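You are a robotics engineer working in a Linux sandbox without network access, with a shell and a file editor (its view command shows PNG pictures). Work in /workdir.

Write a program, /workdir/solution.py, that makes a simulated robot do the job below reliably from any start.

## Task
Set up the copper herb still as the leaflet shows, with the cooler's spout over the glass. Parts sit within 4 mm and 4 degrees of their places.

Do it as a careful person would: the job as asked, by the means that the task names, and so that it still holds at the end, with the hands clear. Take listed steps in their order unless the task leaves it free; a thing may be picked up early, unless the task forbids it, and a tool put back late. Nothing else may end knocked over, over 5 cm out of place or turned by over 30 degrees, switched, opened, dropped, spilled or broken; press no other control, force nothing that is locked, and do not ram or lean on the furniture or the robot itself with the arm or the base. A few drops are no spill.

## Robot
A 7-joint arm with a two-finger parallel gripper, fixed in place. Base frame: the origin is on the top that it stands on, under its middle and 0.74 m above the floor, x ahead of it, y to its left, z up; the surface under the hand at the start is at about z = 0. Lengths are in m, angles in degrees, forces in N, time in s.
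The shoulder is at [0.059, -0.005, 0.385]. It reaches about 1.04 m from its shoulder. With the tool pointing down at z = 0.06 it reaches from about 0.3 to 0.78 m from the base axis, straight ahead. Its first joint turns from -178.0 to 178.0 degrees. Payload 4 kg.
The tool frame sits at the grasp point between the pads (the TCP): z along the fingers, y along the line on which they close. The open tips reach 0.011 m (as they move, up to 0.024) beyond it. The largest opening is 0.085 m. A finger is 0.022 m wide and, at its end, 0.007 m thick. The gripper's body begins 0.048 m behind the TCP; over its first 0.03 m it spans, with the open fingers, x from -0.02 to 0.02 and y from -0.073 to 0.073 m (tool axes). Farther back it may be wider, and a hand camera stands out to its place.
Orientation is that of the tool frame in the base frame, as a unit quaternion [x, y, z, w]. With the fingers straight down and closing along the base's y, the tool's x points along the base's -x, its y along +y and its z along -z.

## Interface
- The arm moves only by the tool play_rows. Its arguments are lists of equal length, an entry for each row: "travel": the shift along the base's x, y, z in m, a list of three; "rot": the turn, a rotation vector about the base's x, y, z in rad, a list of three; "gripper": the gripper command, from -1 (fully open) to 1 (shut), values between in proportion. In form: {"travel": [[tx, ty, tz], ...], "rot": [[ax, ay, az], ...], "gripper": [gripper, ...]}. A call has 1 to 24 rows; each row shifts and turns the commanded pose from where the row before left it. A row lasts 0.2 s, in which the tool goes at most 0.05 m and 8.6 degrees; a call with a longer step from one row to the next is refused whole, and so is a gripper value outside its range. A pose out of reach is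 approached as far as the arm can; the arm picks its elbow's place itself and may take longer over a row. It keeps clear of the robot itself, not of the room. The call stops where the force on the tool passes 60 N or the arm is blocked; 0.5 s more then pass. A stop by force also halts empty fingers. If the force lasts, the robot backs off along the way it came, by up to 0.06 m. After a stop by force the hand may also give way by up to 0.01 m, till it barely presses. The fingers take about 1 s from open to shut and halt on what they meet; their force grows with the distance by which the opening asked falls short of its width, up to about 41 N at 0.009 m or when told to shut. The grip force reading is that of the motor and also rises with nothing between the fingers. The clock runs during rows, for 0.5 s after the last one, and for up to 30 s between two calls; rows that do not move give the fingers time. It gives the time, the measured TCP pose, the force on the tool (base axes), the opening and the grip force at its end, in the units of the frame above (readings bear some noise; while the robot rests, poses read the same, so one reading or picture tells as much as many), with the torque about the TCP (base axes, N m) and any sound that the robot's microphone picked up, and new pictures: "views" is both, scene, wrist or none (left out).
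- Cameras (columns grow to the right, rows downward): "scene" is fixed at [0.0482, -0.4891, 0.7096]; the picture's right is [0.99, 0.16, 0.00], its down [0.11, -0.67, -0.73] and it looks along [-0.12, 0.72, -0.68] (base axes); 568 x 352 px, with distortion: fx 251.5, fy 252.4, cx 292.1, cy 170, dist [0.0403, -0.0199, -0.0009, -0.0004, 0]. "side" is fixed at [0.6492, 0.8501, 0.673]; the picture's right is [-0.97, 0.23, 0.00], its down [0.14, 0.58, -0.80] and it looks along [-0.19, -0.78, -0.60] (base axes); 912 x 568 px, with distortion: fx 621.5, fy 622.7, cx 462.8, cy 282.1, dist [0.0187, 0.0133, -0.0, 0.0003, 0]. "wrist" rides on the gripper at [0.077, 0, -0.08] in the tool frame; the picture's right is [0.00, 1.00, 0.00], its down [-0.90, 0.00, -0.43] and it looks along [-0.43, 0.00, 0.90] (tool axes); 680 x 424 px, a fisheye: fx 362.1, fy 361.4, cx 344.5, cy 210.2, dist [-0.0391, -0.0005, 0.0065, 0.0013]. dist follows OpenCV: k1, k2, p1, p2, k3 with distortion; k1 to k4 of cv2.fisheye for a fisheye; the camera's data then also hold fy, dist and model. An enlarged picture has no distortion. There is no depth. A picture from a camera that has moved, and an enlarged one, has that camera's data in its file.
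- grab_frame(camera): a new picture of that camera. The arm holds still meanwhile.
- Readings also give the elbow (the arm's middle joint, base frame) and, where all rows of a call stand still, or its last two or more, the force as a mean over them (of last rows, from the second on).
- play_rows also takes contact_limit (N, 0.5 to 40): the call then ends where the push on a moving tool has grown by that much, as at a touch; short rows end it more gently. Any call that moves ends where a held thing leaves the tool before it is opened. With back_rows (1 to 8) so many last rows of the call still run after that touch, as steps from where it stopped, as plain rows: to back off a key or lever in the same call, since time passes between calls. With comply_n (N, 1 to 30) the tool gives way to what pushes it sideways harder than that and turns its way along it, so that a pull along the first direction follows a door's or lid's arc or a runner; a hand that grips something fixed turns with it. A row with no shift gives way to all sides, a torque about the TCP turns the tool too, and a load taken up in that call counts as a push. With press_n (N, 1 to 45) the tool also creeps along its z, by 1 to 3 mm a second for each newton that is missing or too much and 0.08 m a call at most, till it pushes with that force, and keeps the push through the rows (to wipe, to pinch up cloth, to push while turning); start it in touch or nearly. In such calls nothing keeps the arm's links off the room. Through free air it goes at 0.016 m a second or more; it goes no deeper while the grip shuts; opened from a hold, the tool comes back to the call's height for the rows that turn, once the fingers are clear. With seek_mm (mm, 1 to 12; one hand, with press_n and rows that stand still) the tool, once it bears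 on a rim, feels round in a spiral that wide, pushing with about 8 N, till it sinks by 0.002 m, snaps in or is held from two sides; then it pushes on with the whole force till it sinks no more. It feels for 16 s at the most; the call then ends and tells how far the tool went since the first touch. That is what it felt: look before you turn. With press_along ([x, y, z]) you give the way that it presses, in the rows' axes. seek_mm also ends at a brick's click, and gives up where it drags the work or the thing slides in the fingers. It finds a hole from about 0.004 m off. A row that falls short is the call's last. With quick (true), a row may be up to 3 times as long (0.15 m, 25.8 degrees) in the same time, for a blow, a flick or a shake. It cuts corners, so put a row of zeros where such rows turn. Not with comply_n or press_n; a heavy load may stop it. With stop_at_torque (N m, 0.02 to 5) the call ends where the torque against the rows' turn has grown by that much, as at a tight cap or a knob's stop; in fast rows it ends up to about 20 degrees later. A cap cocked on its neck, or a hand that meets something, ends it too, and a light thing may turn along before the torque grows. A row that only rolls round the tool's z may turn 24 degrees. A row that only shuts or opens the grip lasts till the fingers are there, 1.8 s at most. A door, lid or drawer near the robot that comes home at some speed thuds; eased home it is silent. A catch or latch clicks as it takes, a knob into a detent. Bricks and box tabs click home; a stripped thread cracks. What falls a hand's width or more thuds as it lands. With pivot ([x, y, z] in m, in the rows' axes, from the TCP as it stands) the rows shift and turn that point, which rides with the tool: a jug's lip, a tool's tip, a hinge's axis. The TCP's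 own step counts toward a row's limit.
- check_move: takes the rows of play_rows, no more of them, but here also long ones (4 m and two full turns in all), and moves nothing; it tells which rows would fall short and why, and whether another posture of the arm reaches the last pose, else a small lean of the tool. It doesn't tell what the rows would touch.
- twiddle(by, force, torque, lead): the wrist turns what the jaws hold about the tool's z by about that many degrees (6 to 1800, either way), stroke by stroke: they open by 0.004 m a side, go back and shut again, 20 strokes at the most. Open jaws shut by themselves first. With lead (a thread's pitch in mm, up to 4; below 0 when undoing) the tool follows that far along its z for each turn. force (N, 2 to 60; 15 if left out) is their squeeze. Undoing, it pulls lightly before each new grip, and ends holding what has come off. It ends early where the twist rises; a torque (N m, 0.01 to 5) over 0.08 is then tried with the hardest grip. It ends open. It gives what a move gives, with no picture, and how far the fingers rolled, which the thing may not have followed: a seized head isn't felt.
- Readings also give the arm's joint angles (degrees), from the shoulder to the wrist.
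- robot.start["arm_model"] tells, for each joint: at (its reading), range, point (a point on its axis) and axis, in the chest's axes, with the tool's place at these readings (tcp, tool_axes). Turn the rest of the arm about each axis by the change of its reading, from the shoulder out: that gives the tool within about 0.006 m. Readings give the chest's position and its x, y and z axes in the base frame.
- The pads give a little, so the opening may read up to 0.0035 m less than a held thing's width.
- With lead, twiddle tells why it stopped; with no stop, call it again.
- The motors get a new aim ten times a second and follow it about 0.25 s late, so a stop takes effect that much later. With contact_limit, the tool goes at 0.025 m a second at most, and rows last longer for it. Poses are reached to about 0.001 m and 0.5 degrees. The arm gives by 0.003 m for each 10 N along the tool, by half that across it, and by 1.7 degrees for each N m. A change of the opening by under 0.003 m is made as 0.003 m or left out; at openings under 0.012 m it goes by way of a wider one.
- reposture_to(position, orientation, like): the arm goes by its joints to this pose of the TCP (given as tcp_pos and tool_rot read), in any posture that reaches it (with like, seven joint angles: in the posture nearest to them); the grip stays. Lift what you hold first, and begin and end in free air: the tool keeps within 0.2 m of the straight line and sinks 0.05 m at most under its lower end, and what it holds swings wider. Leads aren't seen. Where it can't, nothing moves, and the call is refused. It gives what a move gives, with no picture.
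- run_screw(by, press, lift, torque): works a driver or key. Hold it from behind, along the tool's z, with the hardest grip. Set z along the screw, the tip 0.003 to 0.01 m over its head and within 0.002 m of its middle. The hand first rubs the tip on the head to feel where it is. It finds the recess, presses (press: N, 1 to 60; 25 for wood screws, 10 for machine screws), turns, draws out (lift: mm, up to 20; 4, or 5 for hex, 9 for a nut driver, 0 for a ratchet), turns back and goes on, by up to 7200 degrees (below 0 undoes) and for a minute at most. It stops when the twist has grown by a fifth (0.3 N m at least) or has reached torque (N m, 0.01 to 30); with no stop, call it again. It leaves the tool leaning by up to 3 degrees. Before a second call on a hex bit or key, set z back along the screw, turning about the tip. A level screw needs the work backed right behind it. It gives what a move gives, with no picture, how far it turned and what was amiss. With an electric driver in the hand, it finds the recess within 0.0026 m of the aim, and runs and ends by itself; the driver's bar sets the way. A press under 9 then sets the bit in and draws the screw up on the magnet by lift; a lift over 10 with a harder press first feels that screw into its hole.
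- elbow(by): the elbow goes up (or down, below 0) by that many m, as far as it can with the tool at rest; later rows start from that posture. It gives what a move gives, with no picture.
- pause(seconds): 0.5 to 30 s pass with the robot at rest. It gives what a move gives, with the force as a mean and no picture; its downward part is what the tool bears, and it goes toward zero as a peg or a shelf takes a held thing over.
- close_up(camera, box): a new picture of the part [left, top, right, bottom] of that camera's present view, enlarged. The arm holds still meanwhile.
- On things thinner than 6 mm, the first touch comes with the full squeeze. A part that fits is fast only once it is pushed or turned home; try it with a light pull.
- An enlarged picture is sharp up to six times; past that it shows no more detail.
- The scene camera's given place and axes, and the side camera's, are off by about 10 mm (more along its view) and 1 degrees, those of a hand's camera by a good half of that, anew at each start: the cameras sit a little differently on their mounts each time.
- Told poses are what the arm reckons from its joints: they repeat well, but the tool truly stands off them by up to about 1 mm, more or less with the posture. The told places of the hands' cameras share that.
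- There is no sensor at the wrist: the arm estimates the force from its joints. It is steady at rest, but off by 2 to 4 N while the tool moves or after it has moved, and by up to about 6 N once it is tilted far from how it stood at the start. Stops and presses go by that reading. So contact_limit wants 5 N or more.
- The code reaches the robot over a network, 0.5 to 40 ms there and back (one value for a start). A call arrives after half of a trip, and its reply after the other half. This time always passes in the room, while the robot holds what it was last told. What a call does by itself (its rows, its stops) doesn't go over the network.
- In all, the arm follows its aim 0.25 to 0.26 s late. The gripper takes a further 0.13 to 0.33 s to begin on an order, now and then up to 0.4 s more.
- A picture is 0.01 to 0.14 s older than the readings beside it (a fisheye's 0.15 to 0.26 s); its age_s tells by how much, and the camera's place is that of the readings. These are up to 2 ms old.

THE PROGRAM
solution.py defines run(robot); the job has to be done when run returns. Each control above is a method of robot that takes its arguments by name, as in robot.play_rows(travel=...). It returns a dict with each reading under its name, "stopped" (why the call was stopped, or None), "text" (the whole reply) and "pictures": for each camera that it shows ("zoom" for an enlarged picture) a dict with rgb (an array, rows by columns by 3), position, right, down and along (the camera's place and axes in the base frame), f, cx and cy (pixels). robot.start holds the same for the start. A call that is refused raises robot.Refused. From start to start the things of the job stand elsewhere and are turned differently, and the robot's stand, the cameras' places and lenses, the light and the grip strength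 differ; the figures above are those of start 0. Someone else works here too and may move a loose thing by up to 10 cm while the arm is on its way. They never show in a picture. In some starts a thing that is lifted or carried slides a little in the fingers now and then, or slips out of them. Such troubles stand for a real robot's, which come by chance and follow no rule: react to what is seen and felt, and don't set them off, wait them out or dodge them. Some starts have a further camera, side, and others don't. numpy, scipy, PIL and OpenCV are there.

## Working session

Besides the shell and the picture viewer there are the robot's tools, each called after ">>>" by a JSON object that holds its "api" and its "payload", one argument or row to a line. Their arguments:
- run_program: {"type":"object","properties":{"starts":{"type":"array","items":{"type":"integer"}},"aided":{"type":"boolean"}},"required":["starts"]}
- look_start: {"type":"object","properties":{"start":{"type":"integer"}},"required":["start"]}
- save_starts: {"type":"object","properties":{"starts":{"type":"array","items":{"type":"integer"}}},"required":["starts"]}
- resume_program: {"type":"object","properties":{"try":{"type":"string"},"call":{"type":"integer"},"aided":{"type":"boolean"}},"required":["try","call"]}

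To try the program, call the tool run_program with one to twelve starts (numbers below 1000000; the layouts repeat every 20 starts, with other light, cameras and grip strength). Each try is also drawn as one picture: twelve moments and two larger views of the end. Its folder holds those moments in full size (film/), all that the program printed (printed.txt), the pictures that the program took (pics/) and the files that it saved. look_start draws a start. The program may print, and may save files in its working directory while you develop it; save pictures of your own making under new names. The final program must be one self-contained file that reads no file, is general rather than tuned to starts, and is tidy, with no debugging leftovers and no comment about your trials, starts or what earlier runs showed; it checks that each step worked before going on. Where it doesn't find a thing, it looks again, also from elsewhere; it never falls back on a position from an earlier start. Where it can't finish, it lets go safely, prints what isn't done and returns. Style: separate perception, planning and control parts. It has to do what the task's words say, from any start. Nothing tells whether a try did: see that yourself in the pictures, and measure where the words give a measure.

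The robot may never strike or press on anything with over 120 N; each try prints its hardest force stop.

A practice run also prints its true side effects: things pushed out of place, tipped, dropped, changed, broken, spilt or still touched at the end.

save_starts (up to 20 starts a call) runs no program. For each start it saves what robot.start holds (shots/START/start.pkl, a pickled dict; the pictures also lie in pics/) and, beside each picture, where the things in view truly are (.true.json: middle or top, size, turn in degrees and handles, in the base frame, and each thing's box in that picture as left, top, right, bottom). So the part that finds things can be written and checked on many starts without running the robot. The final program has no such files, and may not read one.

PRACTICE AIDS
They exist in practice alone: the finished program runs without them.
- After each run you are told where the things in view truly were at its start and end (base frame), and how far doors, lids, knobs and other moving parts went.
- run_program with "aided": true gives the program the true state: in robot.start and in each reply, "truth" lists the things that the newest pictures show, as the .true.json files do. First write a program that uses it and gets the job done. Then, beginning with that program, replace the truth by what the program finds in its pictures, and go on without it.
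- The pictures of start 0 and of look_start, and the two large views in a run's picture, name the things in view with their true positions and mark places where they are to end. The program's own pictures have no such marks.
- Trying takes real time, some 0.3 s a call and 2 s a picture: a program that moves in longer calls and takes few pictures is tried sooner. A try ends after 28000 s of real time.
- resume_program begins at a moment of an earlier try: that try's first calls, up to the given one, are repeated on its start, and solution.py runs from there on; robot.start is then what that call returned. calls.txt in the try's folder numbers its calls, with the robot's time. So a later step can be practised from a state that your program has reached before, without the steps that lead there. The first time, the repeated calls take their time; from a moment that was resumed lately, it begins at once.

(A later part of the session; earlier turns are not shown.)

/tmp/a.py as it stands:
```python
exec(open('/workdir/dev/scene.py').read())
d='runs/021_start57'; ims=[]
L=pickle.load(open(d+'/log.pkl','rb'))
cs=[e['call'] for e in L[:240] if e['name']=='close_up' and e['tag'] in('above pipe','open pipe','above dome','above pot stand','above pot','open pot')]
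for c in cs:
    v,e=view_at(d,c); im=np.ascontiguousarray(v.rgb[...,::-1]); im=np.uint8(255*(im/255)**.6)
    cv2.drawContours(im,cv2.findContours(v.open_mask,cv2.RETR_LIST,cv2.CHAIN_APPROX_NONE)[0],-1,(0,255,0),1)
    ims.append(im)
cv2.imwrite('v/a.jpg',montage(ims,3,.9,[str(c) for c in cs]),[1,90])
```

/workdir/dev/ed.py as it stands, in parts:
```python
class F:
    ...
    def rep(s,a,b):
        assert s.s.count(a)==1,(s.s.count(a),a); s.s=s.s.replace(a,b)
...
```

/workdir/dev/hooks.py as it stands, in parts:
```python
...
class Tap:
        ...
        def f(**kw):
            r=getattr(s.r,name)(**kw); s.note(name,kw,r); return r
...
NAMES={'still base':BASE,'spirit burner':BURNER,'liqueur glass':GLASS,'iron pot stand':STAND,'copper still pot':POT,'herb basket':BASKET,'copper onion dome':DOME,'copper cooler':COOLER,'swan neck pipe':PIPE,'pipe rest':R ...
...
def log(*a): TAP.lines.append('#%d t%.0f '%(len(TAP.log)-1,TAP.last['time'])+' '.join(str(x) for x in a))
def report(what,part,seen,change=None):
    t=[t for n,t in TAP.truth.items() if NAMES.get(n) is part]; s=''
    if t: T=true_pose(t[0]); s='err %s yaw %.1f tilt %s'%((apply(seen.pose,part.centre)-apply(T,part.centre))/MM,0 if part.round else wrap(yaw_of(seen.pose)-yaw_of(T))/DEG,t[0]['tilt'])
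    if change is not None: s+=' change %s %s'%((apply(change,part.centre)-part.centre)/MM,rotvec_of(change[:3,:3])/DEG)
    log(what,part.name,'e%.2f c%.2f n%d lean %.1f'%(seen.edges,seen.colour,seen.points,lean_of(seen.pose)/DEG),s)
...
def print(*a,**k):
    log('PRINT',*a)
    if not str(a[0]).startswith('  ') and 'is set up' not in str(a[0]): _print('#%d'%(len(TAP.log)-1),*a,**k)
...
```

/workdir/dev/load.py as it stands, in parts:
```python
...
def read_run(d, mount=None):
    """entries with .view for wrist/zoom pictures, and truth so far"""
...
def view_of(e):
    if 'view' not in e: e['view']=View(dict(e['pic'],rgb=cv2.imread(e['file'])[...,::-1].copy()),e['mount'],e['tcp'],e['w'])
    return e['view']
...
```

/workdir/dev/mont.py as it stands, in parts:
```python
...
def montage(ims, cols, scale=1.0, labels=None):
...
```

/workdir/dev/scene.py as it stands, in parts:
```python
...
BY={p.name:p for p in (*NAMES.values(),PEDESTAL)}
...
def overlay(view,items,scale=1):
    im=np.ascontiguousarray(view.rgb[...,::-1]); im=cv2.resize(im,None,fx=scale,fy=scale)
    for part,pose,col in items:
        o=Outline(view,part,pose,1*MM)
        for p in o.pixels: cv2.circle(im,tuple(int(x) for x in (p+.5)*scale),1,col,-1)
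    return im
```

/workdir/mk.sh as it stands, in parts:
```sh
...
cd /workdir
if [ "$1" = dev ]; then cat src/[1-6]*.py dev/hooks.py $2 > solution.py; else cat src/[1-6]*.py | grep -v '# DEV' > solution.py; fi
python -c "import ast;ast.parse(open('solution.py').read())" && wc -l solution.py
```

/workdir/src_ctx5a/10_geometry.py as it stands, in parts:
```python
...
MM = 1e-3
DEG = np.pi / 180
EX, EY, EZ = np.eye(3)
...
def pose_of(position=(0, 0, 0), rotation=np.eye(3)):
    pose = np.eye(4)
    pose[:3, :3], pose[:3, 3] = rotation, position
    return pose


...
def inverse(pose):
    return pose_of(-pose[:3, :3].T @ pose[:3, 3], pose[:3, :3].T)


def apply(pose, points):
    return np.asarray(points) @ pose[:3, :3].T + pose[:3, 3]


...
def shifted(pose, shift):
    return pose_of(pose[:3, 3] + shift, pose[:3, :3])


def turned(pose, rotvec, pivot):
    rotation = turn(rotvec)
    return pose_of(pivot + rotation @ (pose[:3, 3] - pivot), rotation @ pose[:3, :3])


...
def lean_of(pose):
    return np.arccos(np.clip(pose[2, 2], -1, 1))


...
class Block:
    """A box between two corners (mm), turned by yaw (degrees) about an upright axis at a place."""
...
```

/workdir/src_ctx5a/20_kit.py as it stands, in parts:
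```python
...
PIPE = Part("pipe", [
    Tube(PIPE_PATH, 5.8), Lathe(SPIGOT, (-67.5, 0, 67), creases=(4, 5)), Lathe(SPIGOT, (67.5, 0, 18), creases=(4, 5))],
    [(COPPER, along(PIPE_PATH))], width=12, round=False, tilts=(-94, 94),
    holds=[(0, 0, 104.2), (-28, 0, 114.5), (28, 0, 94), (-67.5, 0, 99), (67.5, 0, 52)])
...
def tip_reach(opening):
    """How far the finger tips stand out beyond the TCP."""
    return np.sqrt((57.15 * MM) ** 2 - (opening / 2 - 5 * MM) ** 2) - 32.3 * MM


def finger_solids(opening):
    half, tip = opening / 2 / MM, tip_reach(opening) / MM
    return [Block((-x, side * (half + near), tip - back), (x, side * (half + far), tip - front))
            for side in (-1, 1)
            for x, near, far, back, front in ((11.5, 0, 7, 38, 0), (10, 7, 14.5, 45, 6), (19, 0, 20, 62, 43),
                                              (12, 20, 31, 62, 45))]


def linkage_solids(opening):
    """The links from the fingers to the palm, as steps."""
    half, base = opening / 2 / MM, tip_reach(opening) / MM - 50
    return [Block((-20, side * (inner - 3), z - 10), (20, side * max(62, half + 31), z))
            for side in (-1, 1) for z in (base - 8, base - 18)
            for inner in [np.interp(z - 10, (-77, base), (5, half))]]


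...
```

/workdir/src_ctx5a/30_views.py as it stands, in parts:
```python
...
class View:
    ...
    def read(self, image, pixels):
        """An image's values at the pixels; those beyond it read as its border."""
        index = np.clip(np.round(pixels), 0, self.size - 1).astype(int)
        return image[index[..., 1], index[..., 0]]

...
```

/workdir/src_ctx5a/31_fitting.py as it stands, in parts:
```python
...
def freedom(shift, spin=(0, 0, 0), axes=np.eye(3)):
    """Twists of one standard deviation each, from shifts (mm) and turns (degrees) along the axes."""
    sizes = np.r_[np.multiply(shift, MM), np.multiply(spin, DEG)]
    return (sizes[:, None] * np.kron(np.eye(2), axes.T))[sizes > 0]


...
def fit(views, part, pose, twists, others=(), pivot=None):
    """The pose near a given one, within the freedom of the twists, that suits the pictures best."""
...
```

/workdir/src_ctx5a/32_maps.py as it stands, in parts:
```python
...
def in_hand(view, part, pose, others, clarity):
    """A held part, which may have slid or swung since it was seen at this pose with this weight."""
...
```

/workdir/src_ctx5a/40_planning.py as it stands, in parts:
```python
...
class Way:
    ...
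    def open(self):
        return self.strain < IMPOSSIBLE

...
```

View /workdir/v/a.jpg

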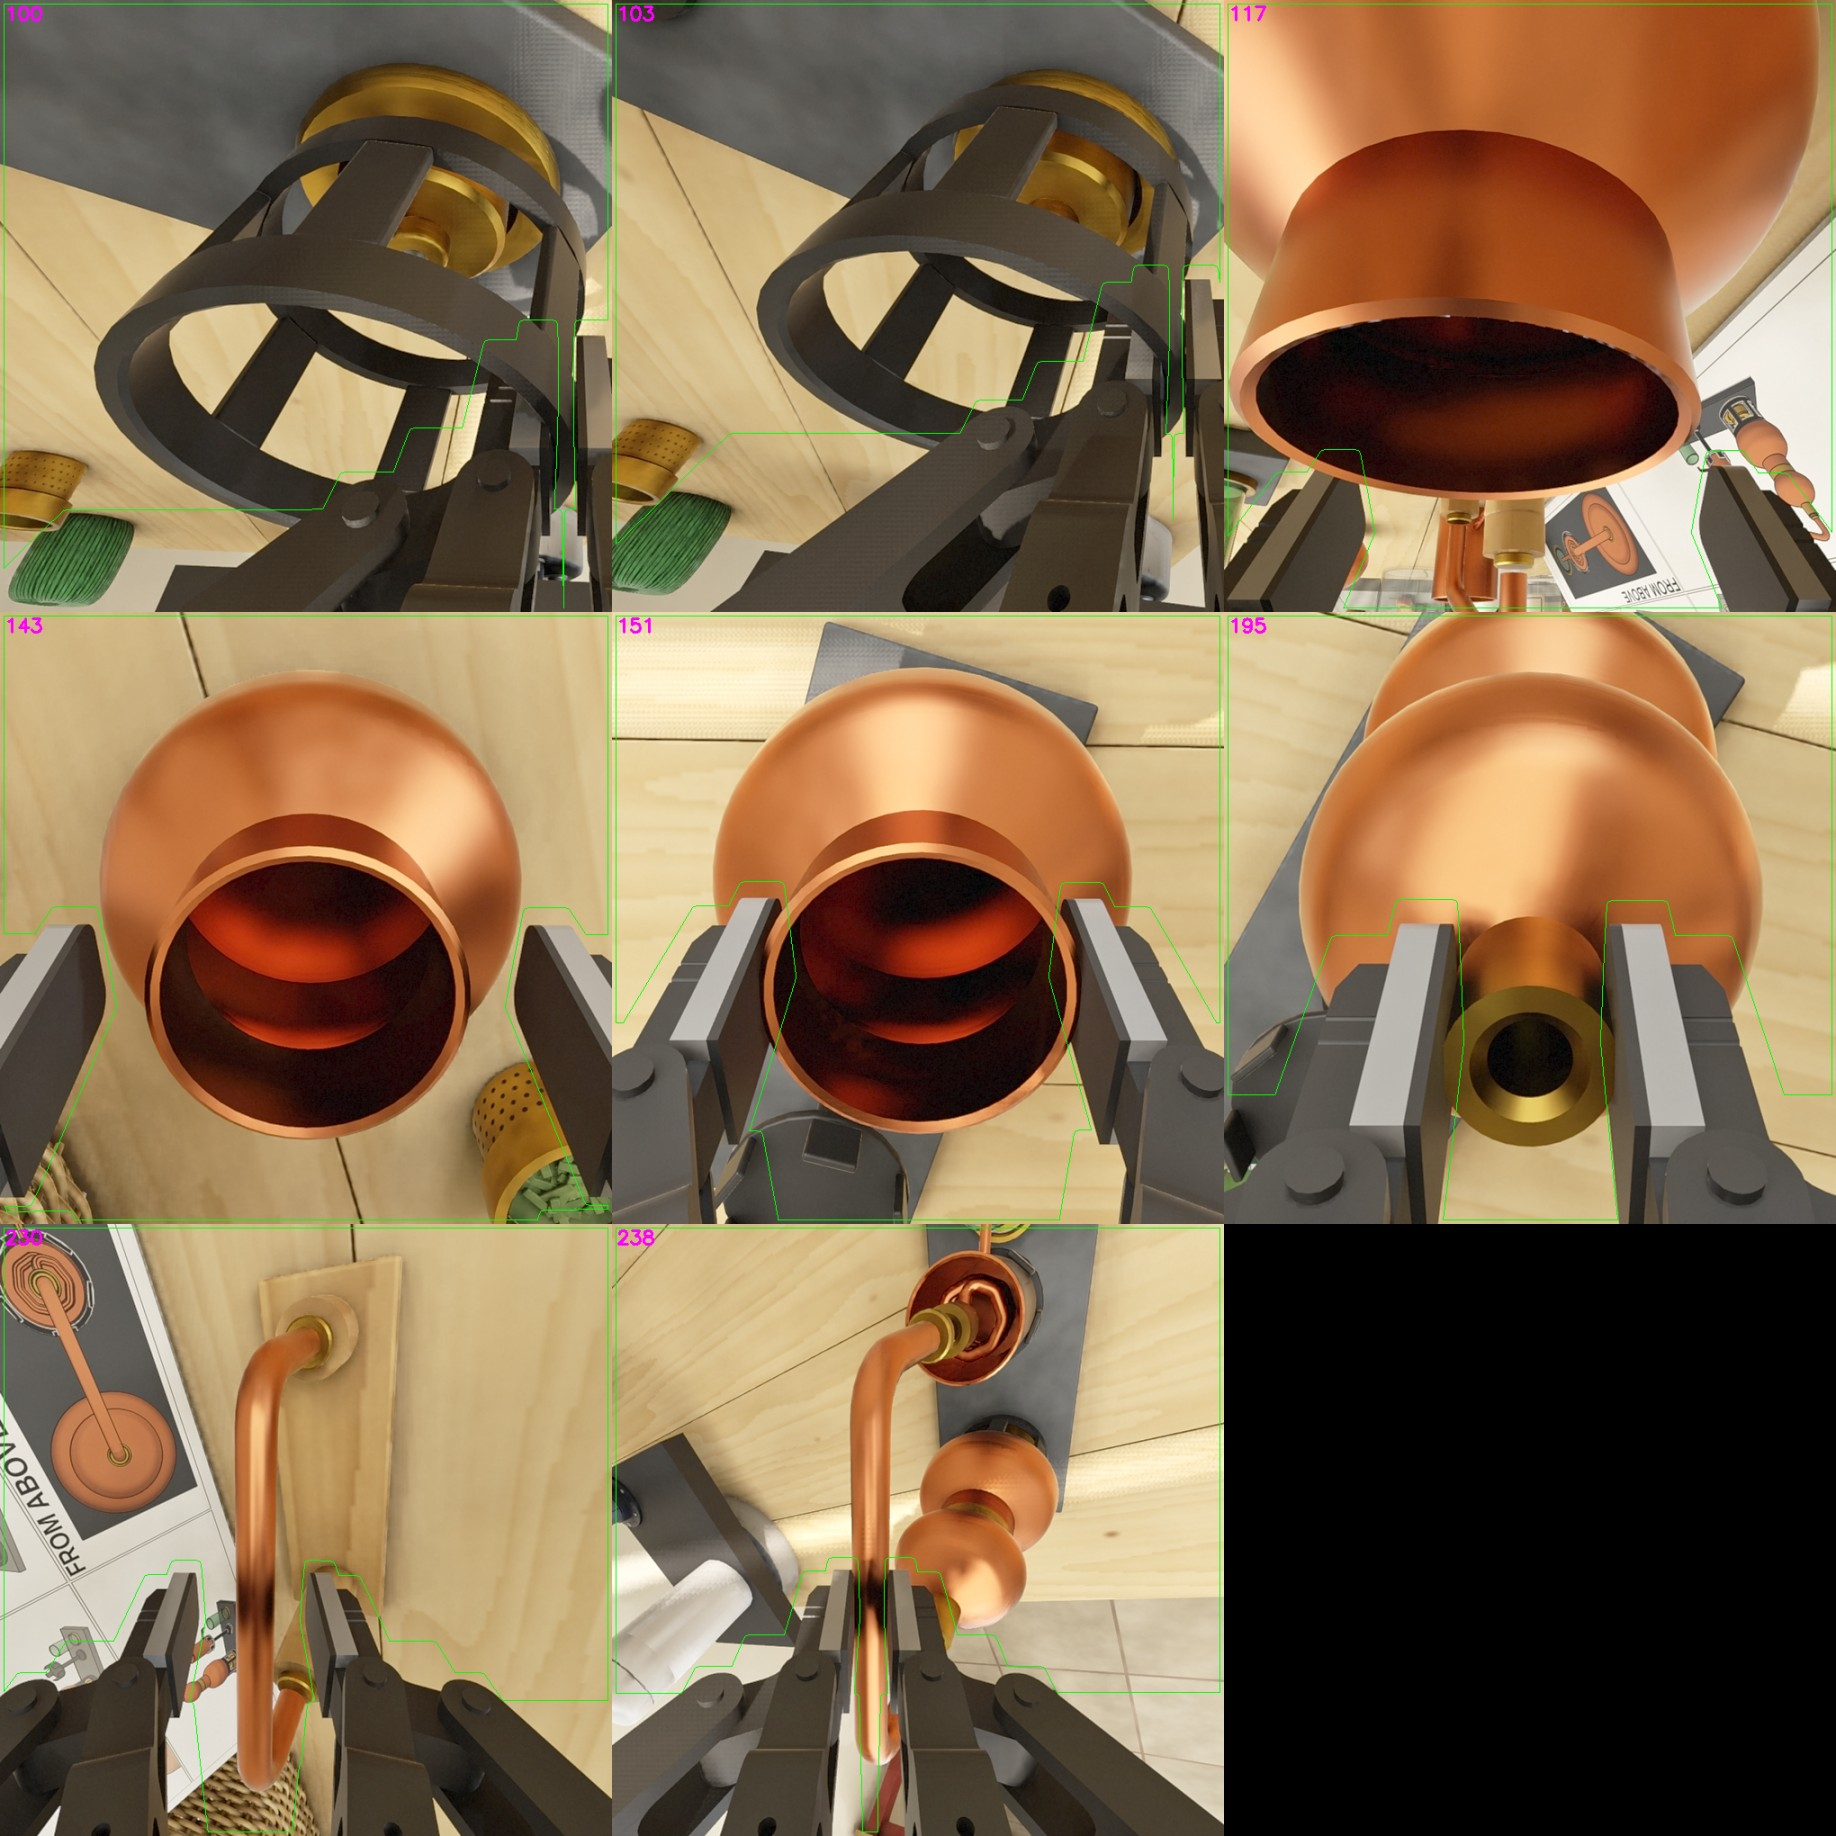

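```bash
cd /workdir && PYTHONPATH=dev python - <<'EOF'
from ed import F
with F('src/20_kit.py') as f:
    f.rep("(10, 7, 14.5, 45, 6), (19, 0, 20, 62, 43),","(10, 7, 14.5, 45, 6), (19, 3, 20, 62, 43),")
    f.rep("Block((-20, side * (inner - 3), z - 10)","Block((-20, side * inner, z - 10)")
    f.rep("(-77, base), (5, half))","(-77, base), (8, half + 3))")
with F('dev/hooks.py') as f:
    f.rep("(apply(seen.pose,part.centre)-apply(T,part.centre))/MM","(apply(seen.pose,part.centre)-(apply(T,part.centre) if t[0]['tilt']<2 else t[0]['centre']))/MM")
EOF
python /tmp/a.py
cat > dev/t_hand2.py <<'EOF'
"""in_hand on all logged holds: usage part-name-prefix runs..."""
exec(open('/workdir/dev/scene.py').read())
DEBUG=False
def holds(pats,name):
  for pat in pats:
    for d in sorted(glob.glob(f'/workdir/runs/{pat}*')):
        if not os.path.exists(d+'/log.pkl'): continue
        E,m=read_run(d); last=None; k=0
        for e in E:
            if e['cam']!='zoom' or ' ' not in e['tag']: continue
            w,n=e['tag'].split(' ',1)
            if not n.startswith(name) or n not in BY: continue
            if w=='shut': last=e; k=0
            elif w in('above','touch') and last is not None and e.get('held') is not None and k<2:
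                k+=1; yield d,BY[n],last,e
def truth(e,part):
    t=[t for n,t in e['T'].items() if NAMES.get(n) is part]
    return t[0] if t else None
if __name__=='__main__':
  for d,part,s,e in holds(sys.argv[2:],sys.argv[1]):
    e['mount'].pose=e['cal']; v0=view_of(s); v=view_of(e)
    oth=lambda x:[(BY[n].solids,p) for n,p in x['poses'].items() if BY[n] is not part]
    s0=fit([v0],part,s['poses'][part.name],freedom((1.5,1.5,.4),(0,0,3)),oth(s))
    tool=lambda x:pose_of(x['tcp'],Rotation.from_quat(x['rot']).as_matrix())
    pose=tool(e)@inverse(tool(s))@s0.pose
    DEBUG=True; out=[]; log=lambda *a:out.append(' '.join(str(x) for x in a))
    seen=in_hand(v,part,pose,oth(e),s0.weight); t=truth(e,part)
    print(d.split('/')[-1],e['call'],e['tag'],'n',seen.points,out[0][8:] if out else '','| err',np.round((apply(seen.pose,part.centre)-t['centre'])/MM,1) if t else '', 'prior',np.round((apply(pose,part.centre)-t['centre'])/MM,1) if t else '','lean %.1f'%(lean_of(seen.pose)/DEG),t and t['tilt'])
EOF
python dev/t_hand2.py pipe 018 020 021
```

```text
018_start0 234 above pipe n 130 kept 56 free 55 clarity 44 [-1.06  0.83  0.21] [ 0.68  1.13 -0.05] | err [0.9 0.  0.2] prior [ 0.9 -0.   0.2] lean 0.2 0
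018_start0 238 touch pipe n 116 kept 52 free 58 clarity 44 [0.02 0.24 0.98] [0.63 0.56 0.2 ] | err [ 1.5 -0.3 -0.6] prior [ 1.5 -0.4 -0.5] lean 0.1 0
018_start12 243 above pipe n 190 kept 101 free 104 clarity 92 [-0.37  0.13  0.23] [-0.1   0.4  -0.19] | err [-0.3  0.3 -0.9] prior [-0.3  0.2 -0.9] lean 0.2 0
018_start12 247 touch pipe n 176 kept 87 free 96 clarity 92 [-0.65  0.14  0.58] [-0.1   0.6   0.03] | err [-0.5  0.2 -0.7] prior [-0.4  0.1 -0.7] lean 0.3 0
018_start7 631 above pipe n 158 kept 81 free 84 clarity 78 [-0.24  0.07 -0.1 ] [ 0.62  0.54 -0.3 ] | err [-0.5 -1.  -1.1] prior [-0.4 -1.  -0.8] lean 0.1 0
018_start7 635 touch pipe n 140 kept 69 free 75 clarity 78 [-0.32  0.21  0.02] [ 1.05  0.79 -0.34] | err [ 0.1 -1.1 -1.2] prior [ 0.1 -1.1 -1. ] lean 0.8 0
020_start1 227 above pipe n 115 kept 51 free 53 clarity 54 [0.17 0.38 0.6 ] [ 0.2  -0.36  0.21] | err [-0.5  0.5  0.4] prior [-0.5  0.5  0.2] lean 0.4 0
020_start13 213 above pipe n 167 kept 103 free 99 clarity 85 [-0.65  0.23 -0.09] [0.01 1.37 0.06] | err [ 1.2  0.8 -1.4] prior [ 1.2  0.8 -1.5] lean 0.2 1
020_start2 216 above pipe n 163 kept 88 free 90 clarity 69 [-0.05  0.08  0.8 ] [ 0.4   0.11 -0.13] | err [ 0.2 -1.1  0.4] prior [ 0.3 -1.1  0.2] lean 0.3 0
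020_start3 329 above pipe n 169 kept 102 free 103 clarity 89 [-0.06 -0.18  0.53] [ 0.56 -0.57 -0.41] | err [ 0.7 -0.5 -0. ] prior [ 0.8 -0.5  0. ] lean 0.3 0
020_start4 255 above pipe n 158 kept 77 free 79 clarity 83 [-0.03  0.03  0.29] [-0.26 -0.46 -0.12] | err [-0.4  0.7 -0.9] prior [-0.4  0.7 -0.7] lean 0.4 1
020_start7 230 above pipe n 154 kept 81 free 81 clarity 73 [-0.11 -0.05 -0.3 ] [ 0.59  0.39 -0.09] | err [ 0.2 -1.  -0.7] prior [ 0.3 -0.9 -0.3] lean 0.4 0
021_start46 214 above pipe n 132 kept 67 free 68 clarity 77 [ 0.52 -0.04  0.45] [ 0.28 -0.71  0.08] | err [-1.3  0.6  0.5] prior [-1.3  0.5  0.3] lean 0.4 0
021_start48 220 above pipe n 137 kept 53 free 60 clarity 58 [-0.56 -0.11 -0.11] [-0.1   1.12  0.07] | err [ 0.3 -0.3  0.5] prior [ 0.8 -0.2  0.6] lean 1.0 1
021_start49 276 above pipe n 104 kept 45 free 47 clarity 50 [-0.83  0.89  0.62] [0.86 0.48 0.24] | err [ 1.5 -2.  -0.6] prior [ 1.5 -2.  -0.6] lean 0.5 1
021_start50 250 above pipe n 163 kept 99 free 102 clarity 90 [0.15 0.12 0.11] [0.34 0.46 0.19] | err [ 0.1 -0.4 -0.2] prior [ 0.1 -0.4 -0.2] lean 0.4 1
021_start51 245 above pipe n 135 kept 62 free 70 clarity 65 [0.01 0.73 0.39] [ 0.89 -0.29  0.31] | err [-0.4 -0.2  0.4] prior [-0.4 -0.9  0.1] lean 0.8 1
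021_start51 249 touch pipe n 134 kept 66 free 71 clarity 65 [0.   0.56 0.78] [0.3  0.01 0.27] | err [-0.8 -1.5  0.3] prior [-0.8 -1.5  0.1] lean 0.4 1
021_start54 222 above pipe n 176 kept 86 free 98 clarity 74 [ 0.31 -0.72  0.17] [-1.12 -1.39  0.21] | err [ 0.2 -0.4  0.4] prior [-0.1  0.3  0.2] lean 1.7 1
021_start55 265 above pipe n 168 kept 93 free 98 clarity 105 [ 0.43 -0.06  0.48] [-0.72 -0.21 -0.17] | err [ 1.1  0.7 -0.1] prior [ 1.1  0.7 -0.1] lean 0.2 0
021_start56 282 above pipe n 144 kept 20 free 59 clarity 51 [-0.66  3.35  2.08] [ 1.   -1.3   0.77] | err [ 2.1  0.9 -1.9] prior [ 2.8 -2.5 -3.9] lean 1.8 2
021_start57 238 above pipe n 170 kept 77 free 77 clarity 84 [2.   0.51 0.8 ] [ 0.75 -2.43  0.52] | err [ 1.8 -0.7  6.1] prior [ 1.6 -1.1  6.4] lean 0.4 4
021_start57 242 touch pipe n 167 kept 77 free 84 clarity 84 [0.92 0.3  0.23] [ 0.43 -1.06  0.36] | err [ 1.  -0.   6.3] prior [ 0.9 -0.3  6.6] lean 0.5 3
021_start57 410 above pipe n 178 kept 111 free 112 clarity 92 [ 0.06 -0.12  0.25] [0.27 0.16 0.04] | err [1.2 0.  0.7] prior [1.2 0.1 0.5] lean 93.7 93
021_start57 444 above pipe n 156 kept 87 free 92 clarity 111 [ 0.36 -0.32 -0.11] [-0.63  0.31 -0.43] | err [-1.4  0.3  1.5] prior [-1.4  0.3  1.2] lean 93.9 94
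021_start57 477 above pipe n 201 kept 92 free 111 clarity 91 [-0.31 -0.18 -0.81] [ 0.25  1.18 -0.32] | err [ 1.2 -0.1  1.3] prior [1.5 0.1 2.1] lean 94.2 94
021_start57 507 above pipe n 190 kept 80 free 104 clarity 72 [ 0.33  0.18 -0.9 ] [1.21 0.11 0.2 ] | err [-0.  -0.   0.5] prior [-0.3 -0.2  1.4] lean 93.5 94
021_start57 539 above pipe n 127 kept 79 free 87 clarity 75 [ 0.32 -0.49 -0.73] [ 0.89 -0.5   0.19] | err [0.6 0.7 1.6] prior [0.4 0.9 1.6] lean 94.0 94
021_start57 570 above pipe n 207 kept 91 free 101 clarity 72 [0.45 0.59 0.34] [ 0.95 -0.33  0.26] | err [-0.9 -0.4 -0.1] prior [-1.1 -0.3  0.4] lean 94.3 94
021_start57 599 above pipe n 127 kept 83 free 87 clarity 76 [ 0.21 -0.4  -0.78] [ 0.79 -0.51  0.05] | err [ 0.3 -0.3  1.6] prior [ 0.1 -0.2  1.8] lean 94.0 94
021_start57 633 above pipe n 203 kept 87 free 99 clarity 72 [0.44 0.74 0.51] [ 0.91 -0.37  0.17] | err [-0.2 -0.6  0.7] prior [-0.7 -1.3  0.2] lean 93.4 94
021_start57 665 above pipe n 128 kept 82 free 87 clarity 76 [ 0.14 -0.49 -0.93] [ 1.04 -0.34  0.04] | err [-0.1  0.6  1.5] prior [-0.2  0.7  1.7] lean 93.9 94
021_start57 698 above pipe n 204 kept 90 free 102 clarity 71 [0.38 0.83 0.79] [ 0.96 -0.26  0.07] | err [-0.1 -0.1  0.9] prior [-0.5 -0.9  0.1] lean 93.5 94
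021_start57 731 above pipe n 204 kept 87 free 100 clarity 72 [0.49 0.87 0.7 ] [ 1.06 -0.51  0.13] | err [ 0.1 -0.1  0.5] prior [-0.4 -1.  -0.2] lean 93.3 94
021_start57 762 above pipe n 205 kept 89 free 102 clarity 73 [0.46 0.9  0.98] [ 0.97 -0.29  0.09] | err [-0.5  0.3  0.8] prior [-0.9 -0.6 -0.2] lean 93.4 94
021_start57 793 above pipe n 207 kept 87 free 102 clarity 76 [0.55 0.82 0.81] [ 1.   -0.41  0.18] | err [-0.4 -0.2  0.8] prior [-0.9 -1.   0. ] lean 93.4 94
021_start57 824 above pipe n 203 kept 88 free 99 clarity 74 [0.49 0.77 0.89] [ 0.95 -0.24  0.22] | err [0.2 0.  0.7] prior [-0.3 -0.8 -0.1] lean 93.5 94
021_start57 854 above pipe n 204 kept 88 free 100 clarity 70 [0.49 0.82 0.79] [ 1.07 -0.32  0.18] | err [-0.4 -0.4  0.8] prior [-0.9 -1.2 -0. ] lean 93.5 94
021_start57 886 above pipe n 206 kept 88 free 100 clarity 74 [0.42 0.74 0.91] [ 1.   -0.18  0.22] | err [-0.5 -0.5  0.7] prior [-0.9 -1.3 -0.2] lean 93.4 94
021_start57 918 above pipe n 125 kept 80 free 87 clarity 76 [ 0.22 -0.35 -0.77] [ 0.93 -0.45  0.07] | err [ 0.3 -0.3  1.1] prior [ 0.1 -0.3  1.2] lean 93.9 94
021_start57 950 above pipe n 206 kept 91 free 100 clarity 75 [ 0.37  0.09 -0.82] [ 1.03 -0.27  0.17] | err [-0.6 -0.7 -0. ] prior [-0.7 -0.6  0.9] lean 93.8 94
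021_start57 982 above pipe n 204 kept 88 free 101 clarity 71 [0.48 0.87 0.74] [ 1.08 -0.4   0.17] | err [-0.8  0.1  0.1] prior [-1.3 -0.8 -0.6] lean 93.4 94
021_start57 1013 above pipe n 204 kept 90 free 102 clarity 72 [0.48 0.62 0.63] [ 1.01 -0.26  0.27] | err [-0.4 -0.2 -0.1] prior [-0.9 -0.8 -0.7] lean 93.6 94
021_start57 1043 above pipe n 206 kept 88 free 99 clarity 75 [0.46 0.62 0.81] [ 1.01 -0.3   0.23] | err [-0.3 -0.   0.3] prior [-0.8 -0.7 -0.5] lean 93.4 94
021_start57 1075 above pipe n 204 kept 90 free 102 clarity 71 [0.48 0.7  0.68] [ 1.01 -0.32  0.25] | err [-0.5 -0.7  0.1] prior [-1.  -1.4 -0.6] lean 93.5 94
021_start57 1107 above pipe n 204 kept 89 free 102 clarity 70 [0.45 0.72 0.4 ] [ 1.09 -0.36  0.14] | err [-0.6  0.5  0.2] prior [-1.1 -0.3 -0.2] lean 93.5 94
021_start57 1137 above pipe n 125 kept 82 free 87 clarity 75 [ 0.22 -0.39 -0.62] [ 0.81 -0.37  0.14] | err [ 0.3 -0.1  1. ] prior [0.1 0.  1. ] lean 93.9 94
021_start57 1167 above pipe n 206 kept 88 free 98 clarity 75 [ 0.3   0.21 -0.92] [ 1.03 -0.36  0.09] | err [ 0.1 -0.3 -0. ] prior [ 0.  -0.3  0.9] lean 93.8 94
021_start57 1197 above pipe n 207 kept 86 free 102 clarity 73 [0.48 0.78 0.71] [ 1.03 -0.31  0.18] | err [ 0.4 -0.7  0. ] prior [-0.1 -1.5 -0.7] lean 93.5 94
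021_start57 1227 above pipe n 204 kept 86 free 100 clarity 74 [0.48 0.88 0.87] [ 0.97 -0.42  0.16] | err [-0.6 -0.   0.1] prior [-1.1 -0.9 -0.7] lean 93.3 94
021_start57 1259 above pipe n 205 kept 89 free 101 clarity 71 [0.49 0.75 0.68] [ 0.99 -0.45  0.18] | err [-0.8 -0.4  0.7] prior [-1.3 -1.1  0.1] lean 93.4 94
021_start57 1290 above pipe n 204 kept 89 free 103 clarity 73 [0.49 0.82 0.7 ] [ 1.09 -0.36  0.15] | err [0.1 0.2 0.9] prior [-0.4 -0.6  0.2] lean 93.4 94
021_start57 1322 above pipe n 203 kept 90 free 102 clarity 73 [0.46 0.83 0.91] [ 0.89 -0.28  0.15] | err [0.1 0.5 0.5] prior [-0.3 -0.4 -0.4] lean 93.6 94
021_start57 1352 above pipe n 203 kept 88 free 100 clarity 72 [0.44 0.79 0.85] [ 1.04 -0.26  0.18] | err [-0.5 -0.4  0.4] prior [-1.  -1.2 -0.5] lean 93.6 94
021_start57 1385 above pipe n 204 kept 89 free 102 clarity 70 [0.46 0.8  0.88] [ 0.9  -0.35  0.12] | err [-0.3 -0.3  0.7] prior [-0.8 -1.1 -0.2] lean 93.3 94
021_start57 1416 above pipe n 204 kept 93 free 101 clarity 74 [ 0.31  0.2  -0.71] [ 0.96 -0.36  0.13] | err [0.1 0.3 0.6] prior [-0.1  0.4  1.4] lean 93.7 94
021_start57 1448 above pipe n 204 kept 86 free 101 clarity 73 [0.59 0.67 0.76] [ 0.87 -0.44  0.3 ] | err [-0.5 -0.7  0.7] prior [-1.1 -1.4 -0.1] lean 93.4 94
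021_start57 1479 above pipe n 205 kept 91 free 105 clarity 73 [0.47 0.85 0.89] [ 1.09 -0.29  0.14] | err [-0.3 -0.5  0.6] prior [-0.8 -1.3 -0.3] lean 93.7 94
021_start57 1509 above pipe n 204 kept 90 free 101 clarity 72 [0.41 0.62 0.27] [ 1.01 -0.33  0.19] | err [-0.6 -0.1  0.9] prior [-1.1 -0.7  0.7] lean 93.5 94
021_start57 1542 above pipe n 203 kept 87 free 101 clarity 73 [0.53 0.76 0.75] [ 1.09 -0.39  0.26] | err [-0.1  0.   0.1] prior [-0.6 -0.7 -0.7] lean 93.4 94
021_start57 1573 above pipe n 205 kept 89 free 102 clarity 72 [0.4  0.81 0.6 ] [ 1.04 -0.41  0.08] | err [-0.5  0.4  0.5] prior [-0.9 -0.4 -0.1] lean 93.4 94
021_start57 1604 above pipe n 206 kept 88 free 103 clarity 73 [0.47 0.97 0.85] [ 1.05 -0.32  0.06] | err [-0.7  0.2  0.6] prior [-1.2 -0.7 -0.3] lean 93.5 94
021_start57 1634 above pipe n 204 kept 88 free 99 clarity 69 [0.53 0.67 0.6 ] [ 1.08 -0.38  0.3 ] | err [-0.1 -0.3  0.6] prior [-0.6 -1.   0. ] lean 93.4 94
021_start57 1664 above pipe n 205 kept 88 free 103 clarity 74 [0.45 0.95 0.91] [ 0.95 -0.37  0.03] | err [-0.1 -0.   0.1] prior [-0.6 -1.  -0.8] lean 93.5 94
021_start57 1694 above pipe n 204 kept 89 free 102 clarity 70 [0.44 0.58 0.58] [ 1.08 -0.4   0.18] | err [-0.7 -0.1  0.8] prior [-1.2 -0.7  0.2] lean 93.4 94
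021_start57 1724 above pipe n 204 kept 88 free 101 clarity 74 [0.54 0.71 0.78] [ 1.03 -0.33  0.32] | err [-0.1  0.4  0.8] prior [-0.6 -0.3  0. ] lean 93.4 94
021_start57 1818 above pipe n 129 kept 86 free 87 clarity 76 [ 0.16 -0.02 -0.  ] [-0.12 -0.11  0.05] | err [ 0.3 -0.6  0.2] prior [ 0.2 -0.5  0.3] lean 94.1 94
021_start57 1850 above pipe n 132 kept 81 free 91 clarity 74 [ 0.13 -0.35 -0.75] [ 0.95 -0.33 -0.02] | err [ 0.  -0.1  1.1] prior [-0.1  0.2  1.8] lean 93.6 94
021_start57 1883 above pipe n 129 kept 83 free 90 clarity 77 [ 0.19 -0.5  -0.75] [ 0.89 -0.34  0.06] | err [-0.1  0.3  1.5] prior [-0.3  0.4  1.6] lean 94.0 94
021_start57 1914 above pipe n 129 kept 83 free 88 clarity 75 [ 0.24 -0.38 -0.69] [ 0.71 -0.41  0.09] | err [0.4 0.3 1.9] prior [0.3 0.4 2.1] lean 93.9 94
021_start57 1944 above pipe n 125 kept 81 free 85 clarity 73 [ 0.25 -0.46 -0.82] [ 0.9  -0.45  0.15] | err [ 0.3 -0.2  1.9] prior [ 0.1 -0.1  2. ] lean 93.9 94
021_start57 1975 above pipe n 127 kept 80 free 87 clarity 77 [ 0.22 -0.43 -0.67] [ 0.72 -0.44  0.08] | err [0.  0.2 1.5] prior [-0.2  0.4  1.6] lean 93.9 94
021_start57 2072 above pipe n 199 kept 114 free 120 clarity 96 [0.44 0.08 0.2 ] [ 0.01 -0.23 -0.23] | err [ 0.3 -0.9  1.2] prior [ 0.3 -0.9  1.2] lean 93.9 94
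021_start57 2104 above pipe n 204 kept 100 free 110 clarity 75 [ 0.26  0.34 -1.05] [ 1.24 -0.05  0.25] | err [-0.8 -0.1  0.2] prior [-1.1 -0.1  1.3] lean 93.8 94
021_start57 2135 above pipe n 204 kept 100 free 112 clarity 73 [0.06 0.99 0.85] [ 1.13 -0.12  0.1 ] | err [ 0.  -0.1  0.1] prior [-0.1 -1.1 -0.7] lean 93.6 94
021_start58 235 above pipe n 157 kept 85 free 86 clarity 75 [0.04 0.14 0.26] [ 0.16 -0.44 -0.04] | err [-0.   0.8 -0.1] prior [-0.1  0.8 -0.2] lean 0.1 1
021_start59 236 above pipe n 121 kept 51 free 52 clarity 57 [ 0.05 -0.06  1.27] [-0.26  0.66  0.31] | err [1.3 1.5 0.4] prior [1.3 1.5 0.4] lean 0.3 0
```

View /workdir/v/a.jpg

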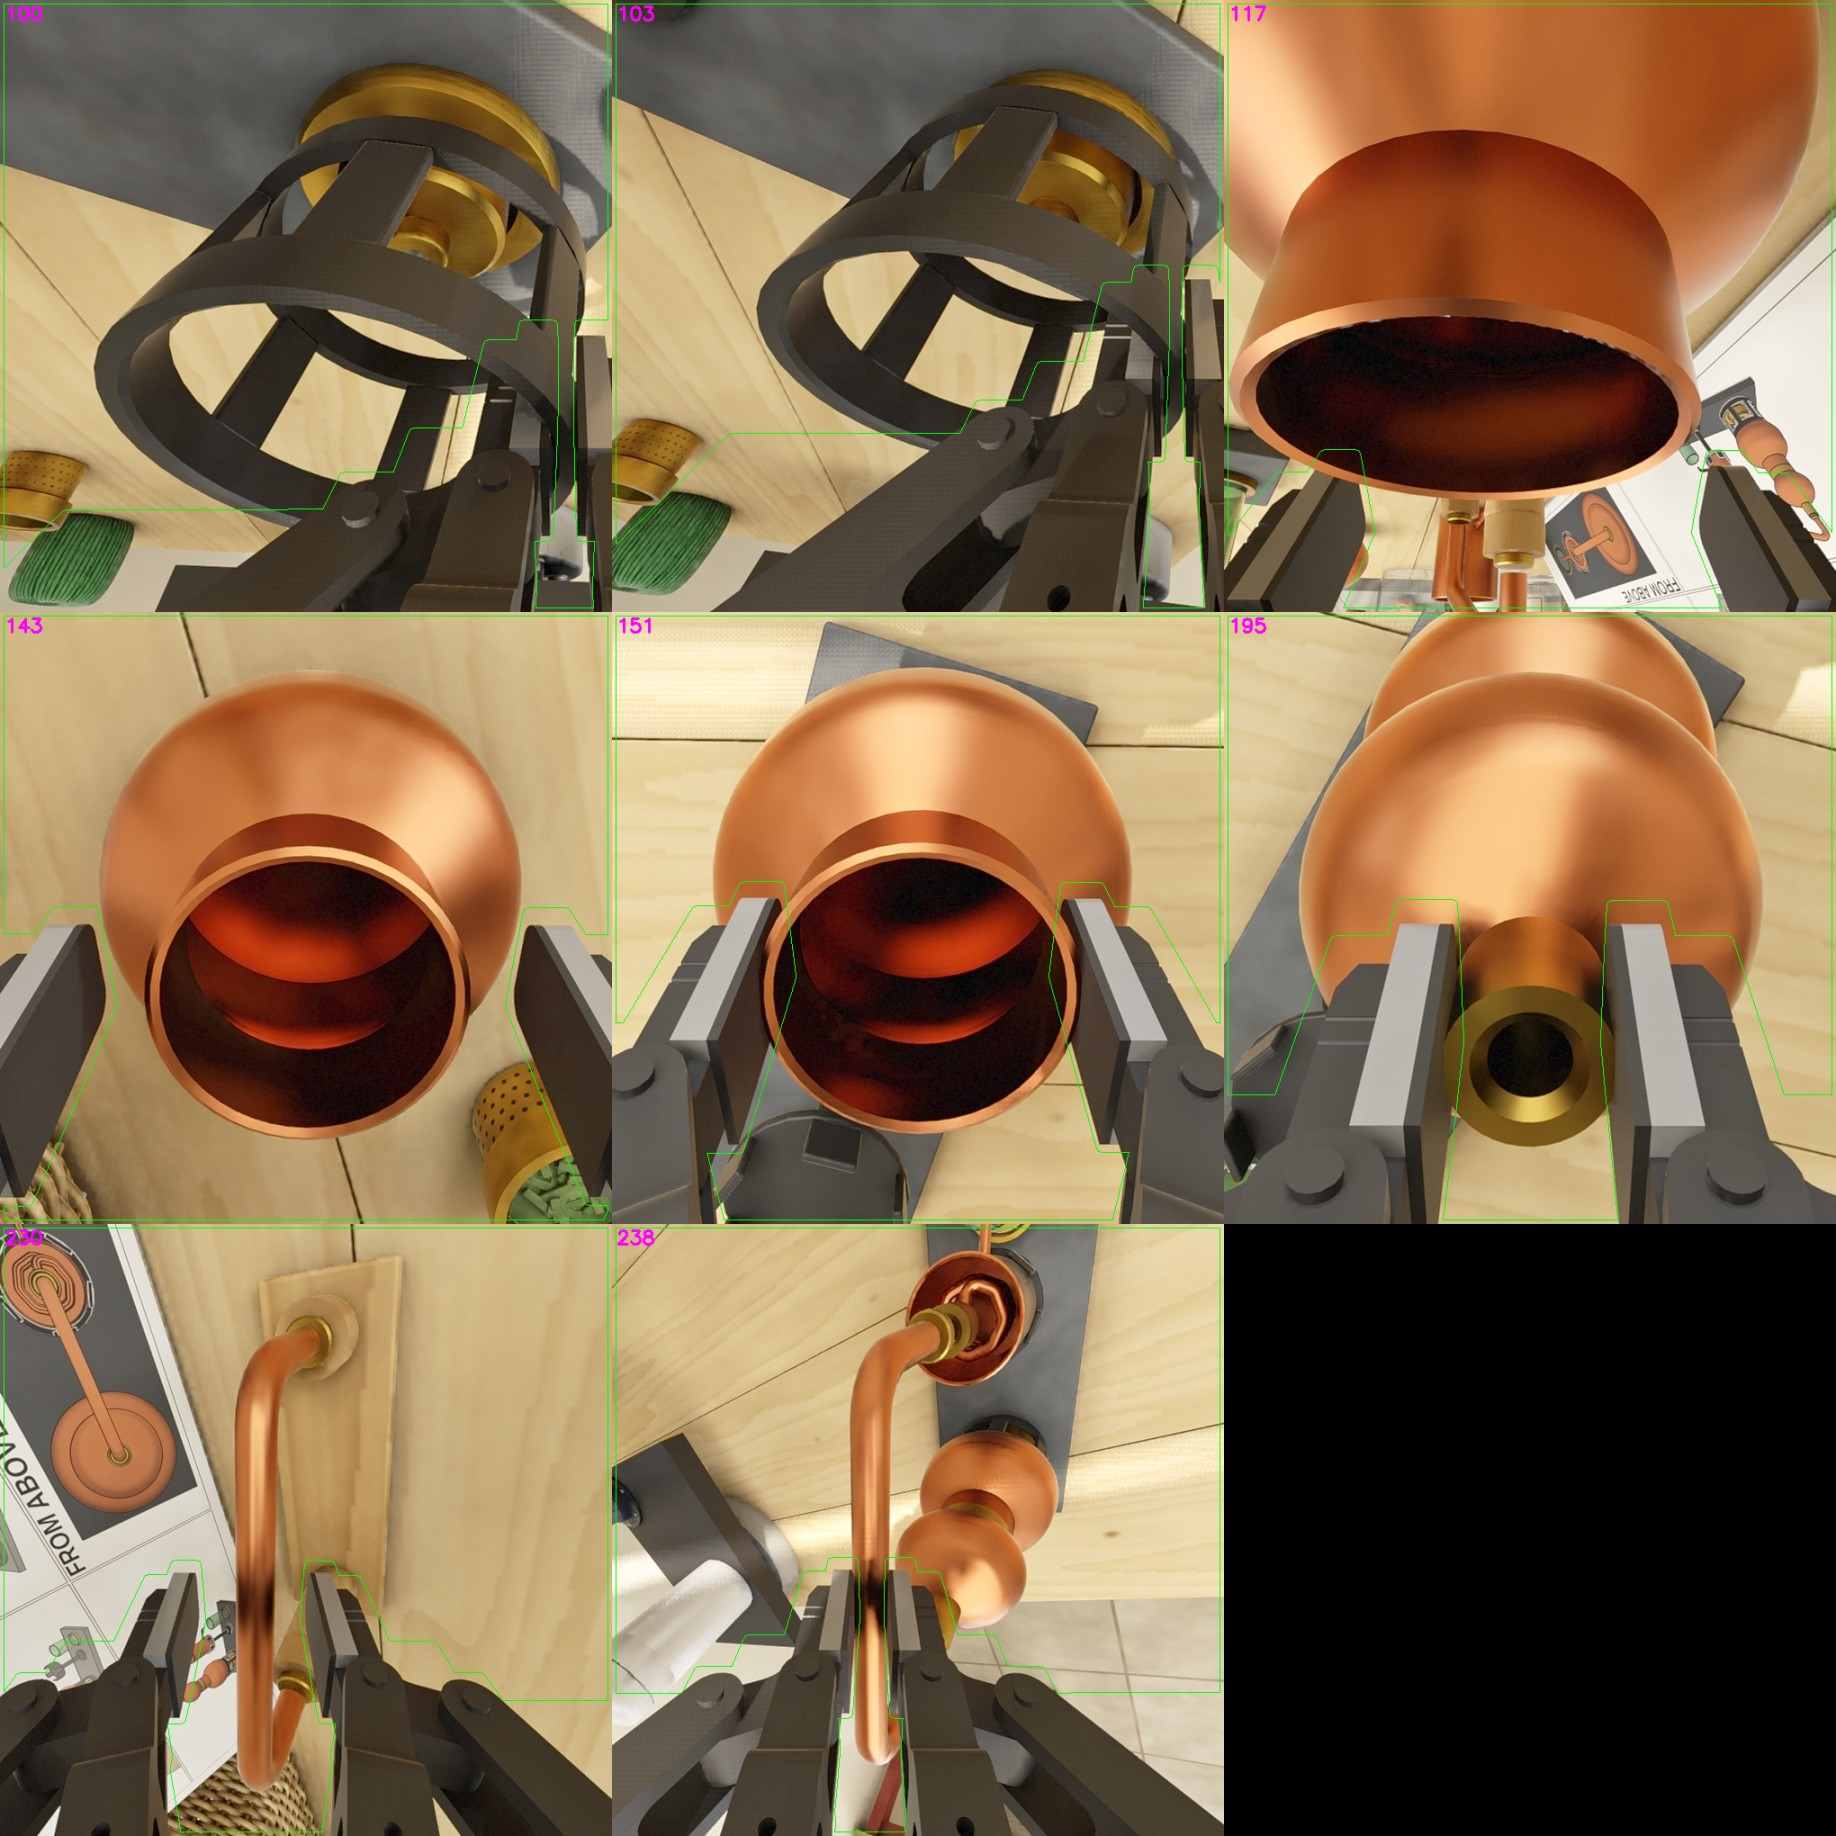

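```bash
cd /workdir && cat > /tmp/b.py <<'EOF'
__name__='x'; exec(open('/workdir/dev/t_hand2.py').read())
ims=[]
for d,part,s,e in holds(['021_start57','021_start56','021_start54','021_start59'],'pipe'):
    if e['call']>300: continue
    e['mount'].pose=e['cal']; v0=view_of(s); v=view_of(e)
    oth=lambda x:[(BY[n].solids,p) for n,p in x['poses'].items() if BY[n] is not part]
    s0=fit([v0],part,s['poses'][part.name],freedom((1.5,1.5,.4),(0,0,3)),oth(s))
    tool=lambda x:pose_of(x['tcp'],Rotation.from_quat(x['rot']).as_matrix())
    pose=tool(e)@inverse(tool(s))@s0.pose; t=truth(e,part)
    axes, pinch = v.tool[:3, :3], apply(v.tool, (tip_reach(part.width) - 12 * MM) * EZ)
    tw = np.vstack([freedom((1.5, 0.3, 1), (0, 2, 0), axes), freedom((0, 0, 4), (1, 1, 4))]); R=[]
    for drop in (0,3,6,9,12):
        for pitch in (-6,-3,0,3,6):
            st=turned(shifted(pose,-drop*MM*EZ),pitch*DEG*axes[:,1],pinch); r=fit([v],part,st,.5*tw,oth(e),pinch); R.append(r)
    R.sort(key=lambda r:-r.weight)
    print(d[-10:],e['call'],'true tilt',t['tilt'])
    for r in R[:6]+R[12:13]: print('   w %.0f n %d'%(r.weight,r.points),np.round((apply(r.pose,part.centre)-t['centre'])/MM,1),'lean %.1f'%(lean_of(r.pose)/DEG))
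    ims.append(overlay(v,[(PIPE,R[0].pose,(0,255,0))]))
cv2.imwrite('v/a.jpg',montage(ims,3,.9,None),[1,90])
EOF
python /tmp/b.py
```

```text
21_start57 238 true tilt 4
   w 86 n 170 [ 2.5 -0.5  6.2] lean 1.3
   w 85 n 171 [ 2.4 -0.6  6.3] lean 1.7
   w 84 n 168 [ 2.6 -0.4  6.2] lean 0.9
   w 84 n 169 [ 2.5 -0.6  6.5] lean 1.7
   w 84 n 168 [ 2.5 -0.5  6.3] lean 1.3
   w 83 n 169 [ 2.5 -0.6  6.4] lean 1.7
   w 82 n 168 [ 2.3 -0.6  6.4] lean 1.8
21_start57 242 true tilt 3
   w 86 n 169 [1.6 0.  6.3] lean 0.7
   w 86 n 169 [1.5 0.  6.5] lean 0.7
   w 86 n 167 [1.6 0.2 6.2] lean 0.9
   w 85 n 168 [1.6 0.  6.4] lean 0.7
   w 85 n 167 [1.6 0.  6.5] lean 0.7
   w 83 n 169 [ 1.6 -0.1  6.6] lean 0.8
   w 74 n 168 [ 1.4 -0.1  6.6] lean 1.7
21_start56 282 true tilt 2
   w 59 n 147 [ 2.5 -0.4 -2.3] lean 0.9
   w 57 n 148 [ 2.1  0.2 -2.3] lean 1.0
   w 55 n 147 [ 2.1  0.3 -2.5] lean 1.1
   w 55 n 148 [ 2.3  0.2 -2.7] lean 1.0
   w 51 n 145 [ 1.8  0.9 -2.8] lean 2.5
   w 51 n 143 [ 1.7  1.1 -3.3] lean 3.3
   w 38 n 112 [ 3.7 -4.5 -4.6] lean 5.1
21_start54 222 true tilt 1
   w 99 n 183 [-0.2  0.1  0.2] lean 2.1
   w 99 n 184 [-0.1  0.2  0.1] lean 2.0
   w 99 n 181 [0.  0.2 0.1] lean 1.6
   w 99 n 183 [-0.2  0.2  0.3] lean 2.2
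   w 99 n 181 [0.  0.2 0. ] lean 1.5
   w 98 n 181 [-0.   0.2  0.2] lean 1.7
   w 93 n 181 [ 0.4  0.2 -0.1] lean 0.6
21_start59 236 true tilt 0
   w 53 n 116 [1.6 1.4 1.3] lean 0.6
   w 52 n 124 [1.5 1.5 0.5] lean 0.8
   w 51 n 113 [1.3 1.4 1.3] lean 0.6
   w 51 n 113 [1.3 1.4 1.1] lean 0.6
   w 50 n 122 [1.3 1.4 0.3] lean 0.3
   w 50 n 126 [1.5 1.5 0.3] lean 0.8
   w 41 n 111 [-0.   1.4  1. ] lean 2.2
```

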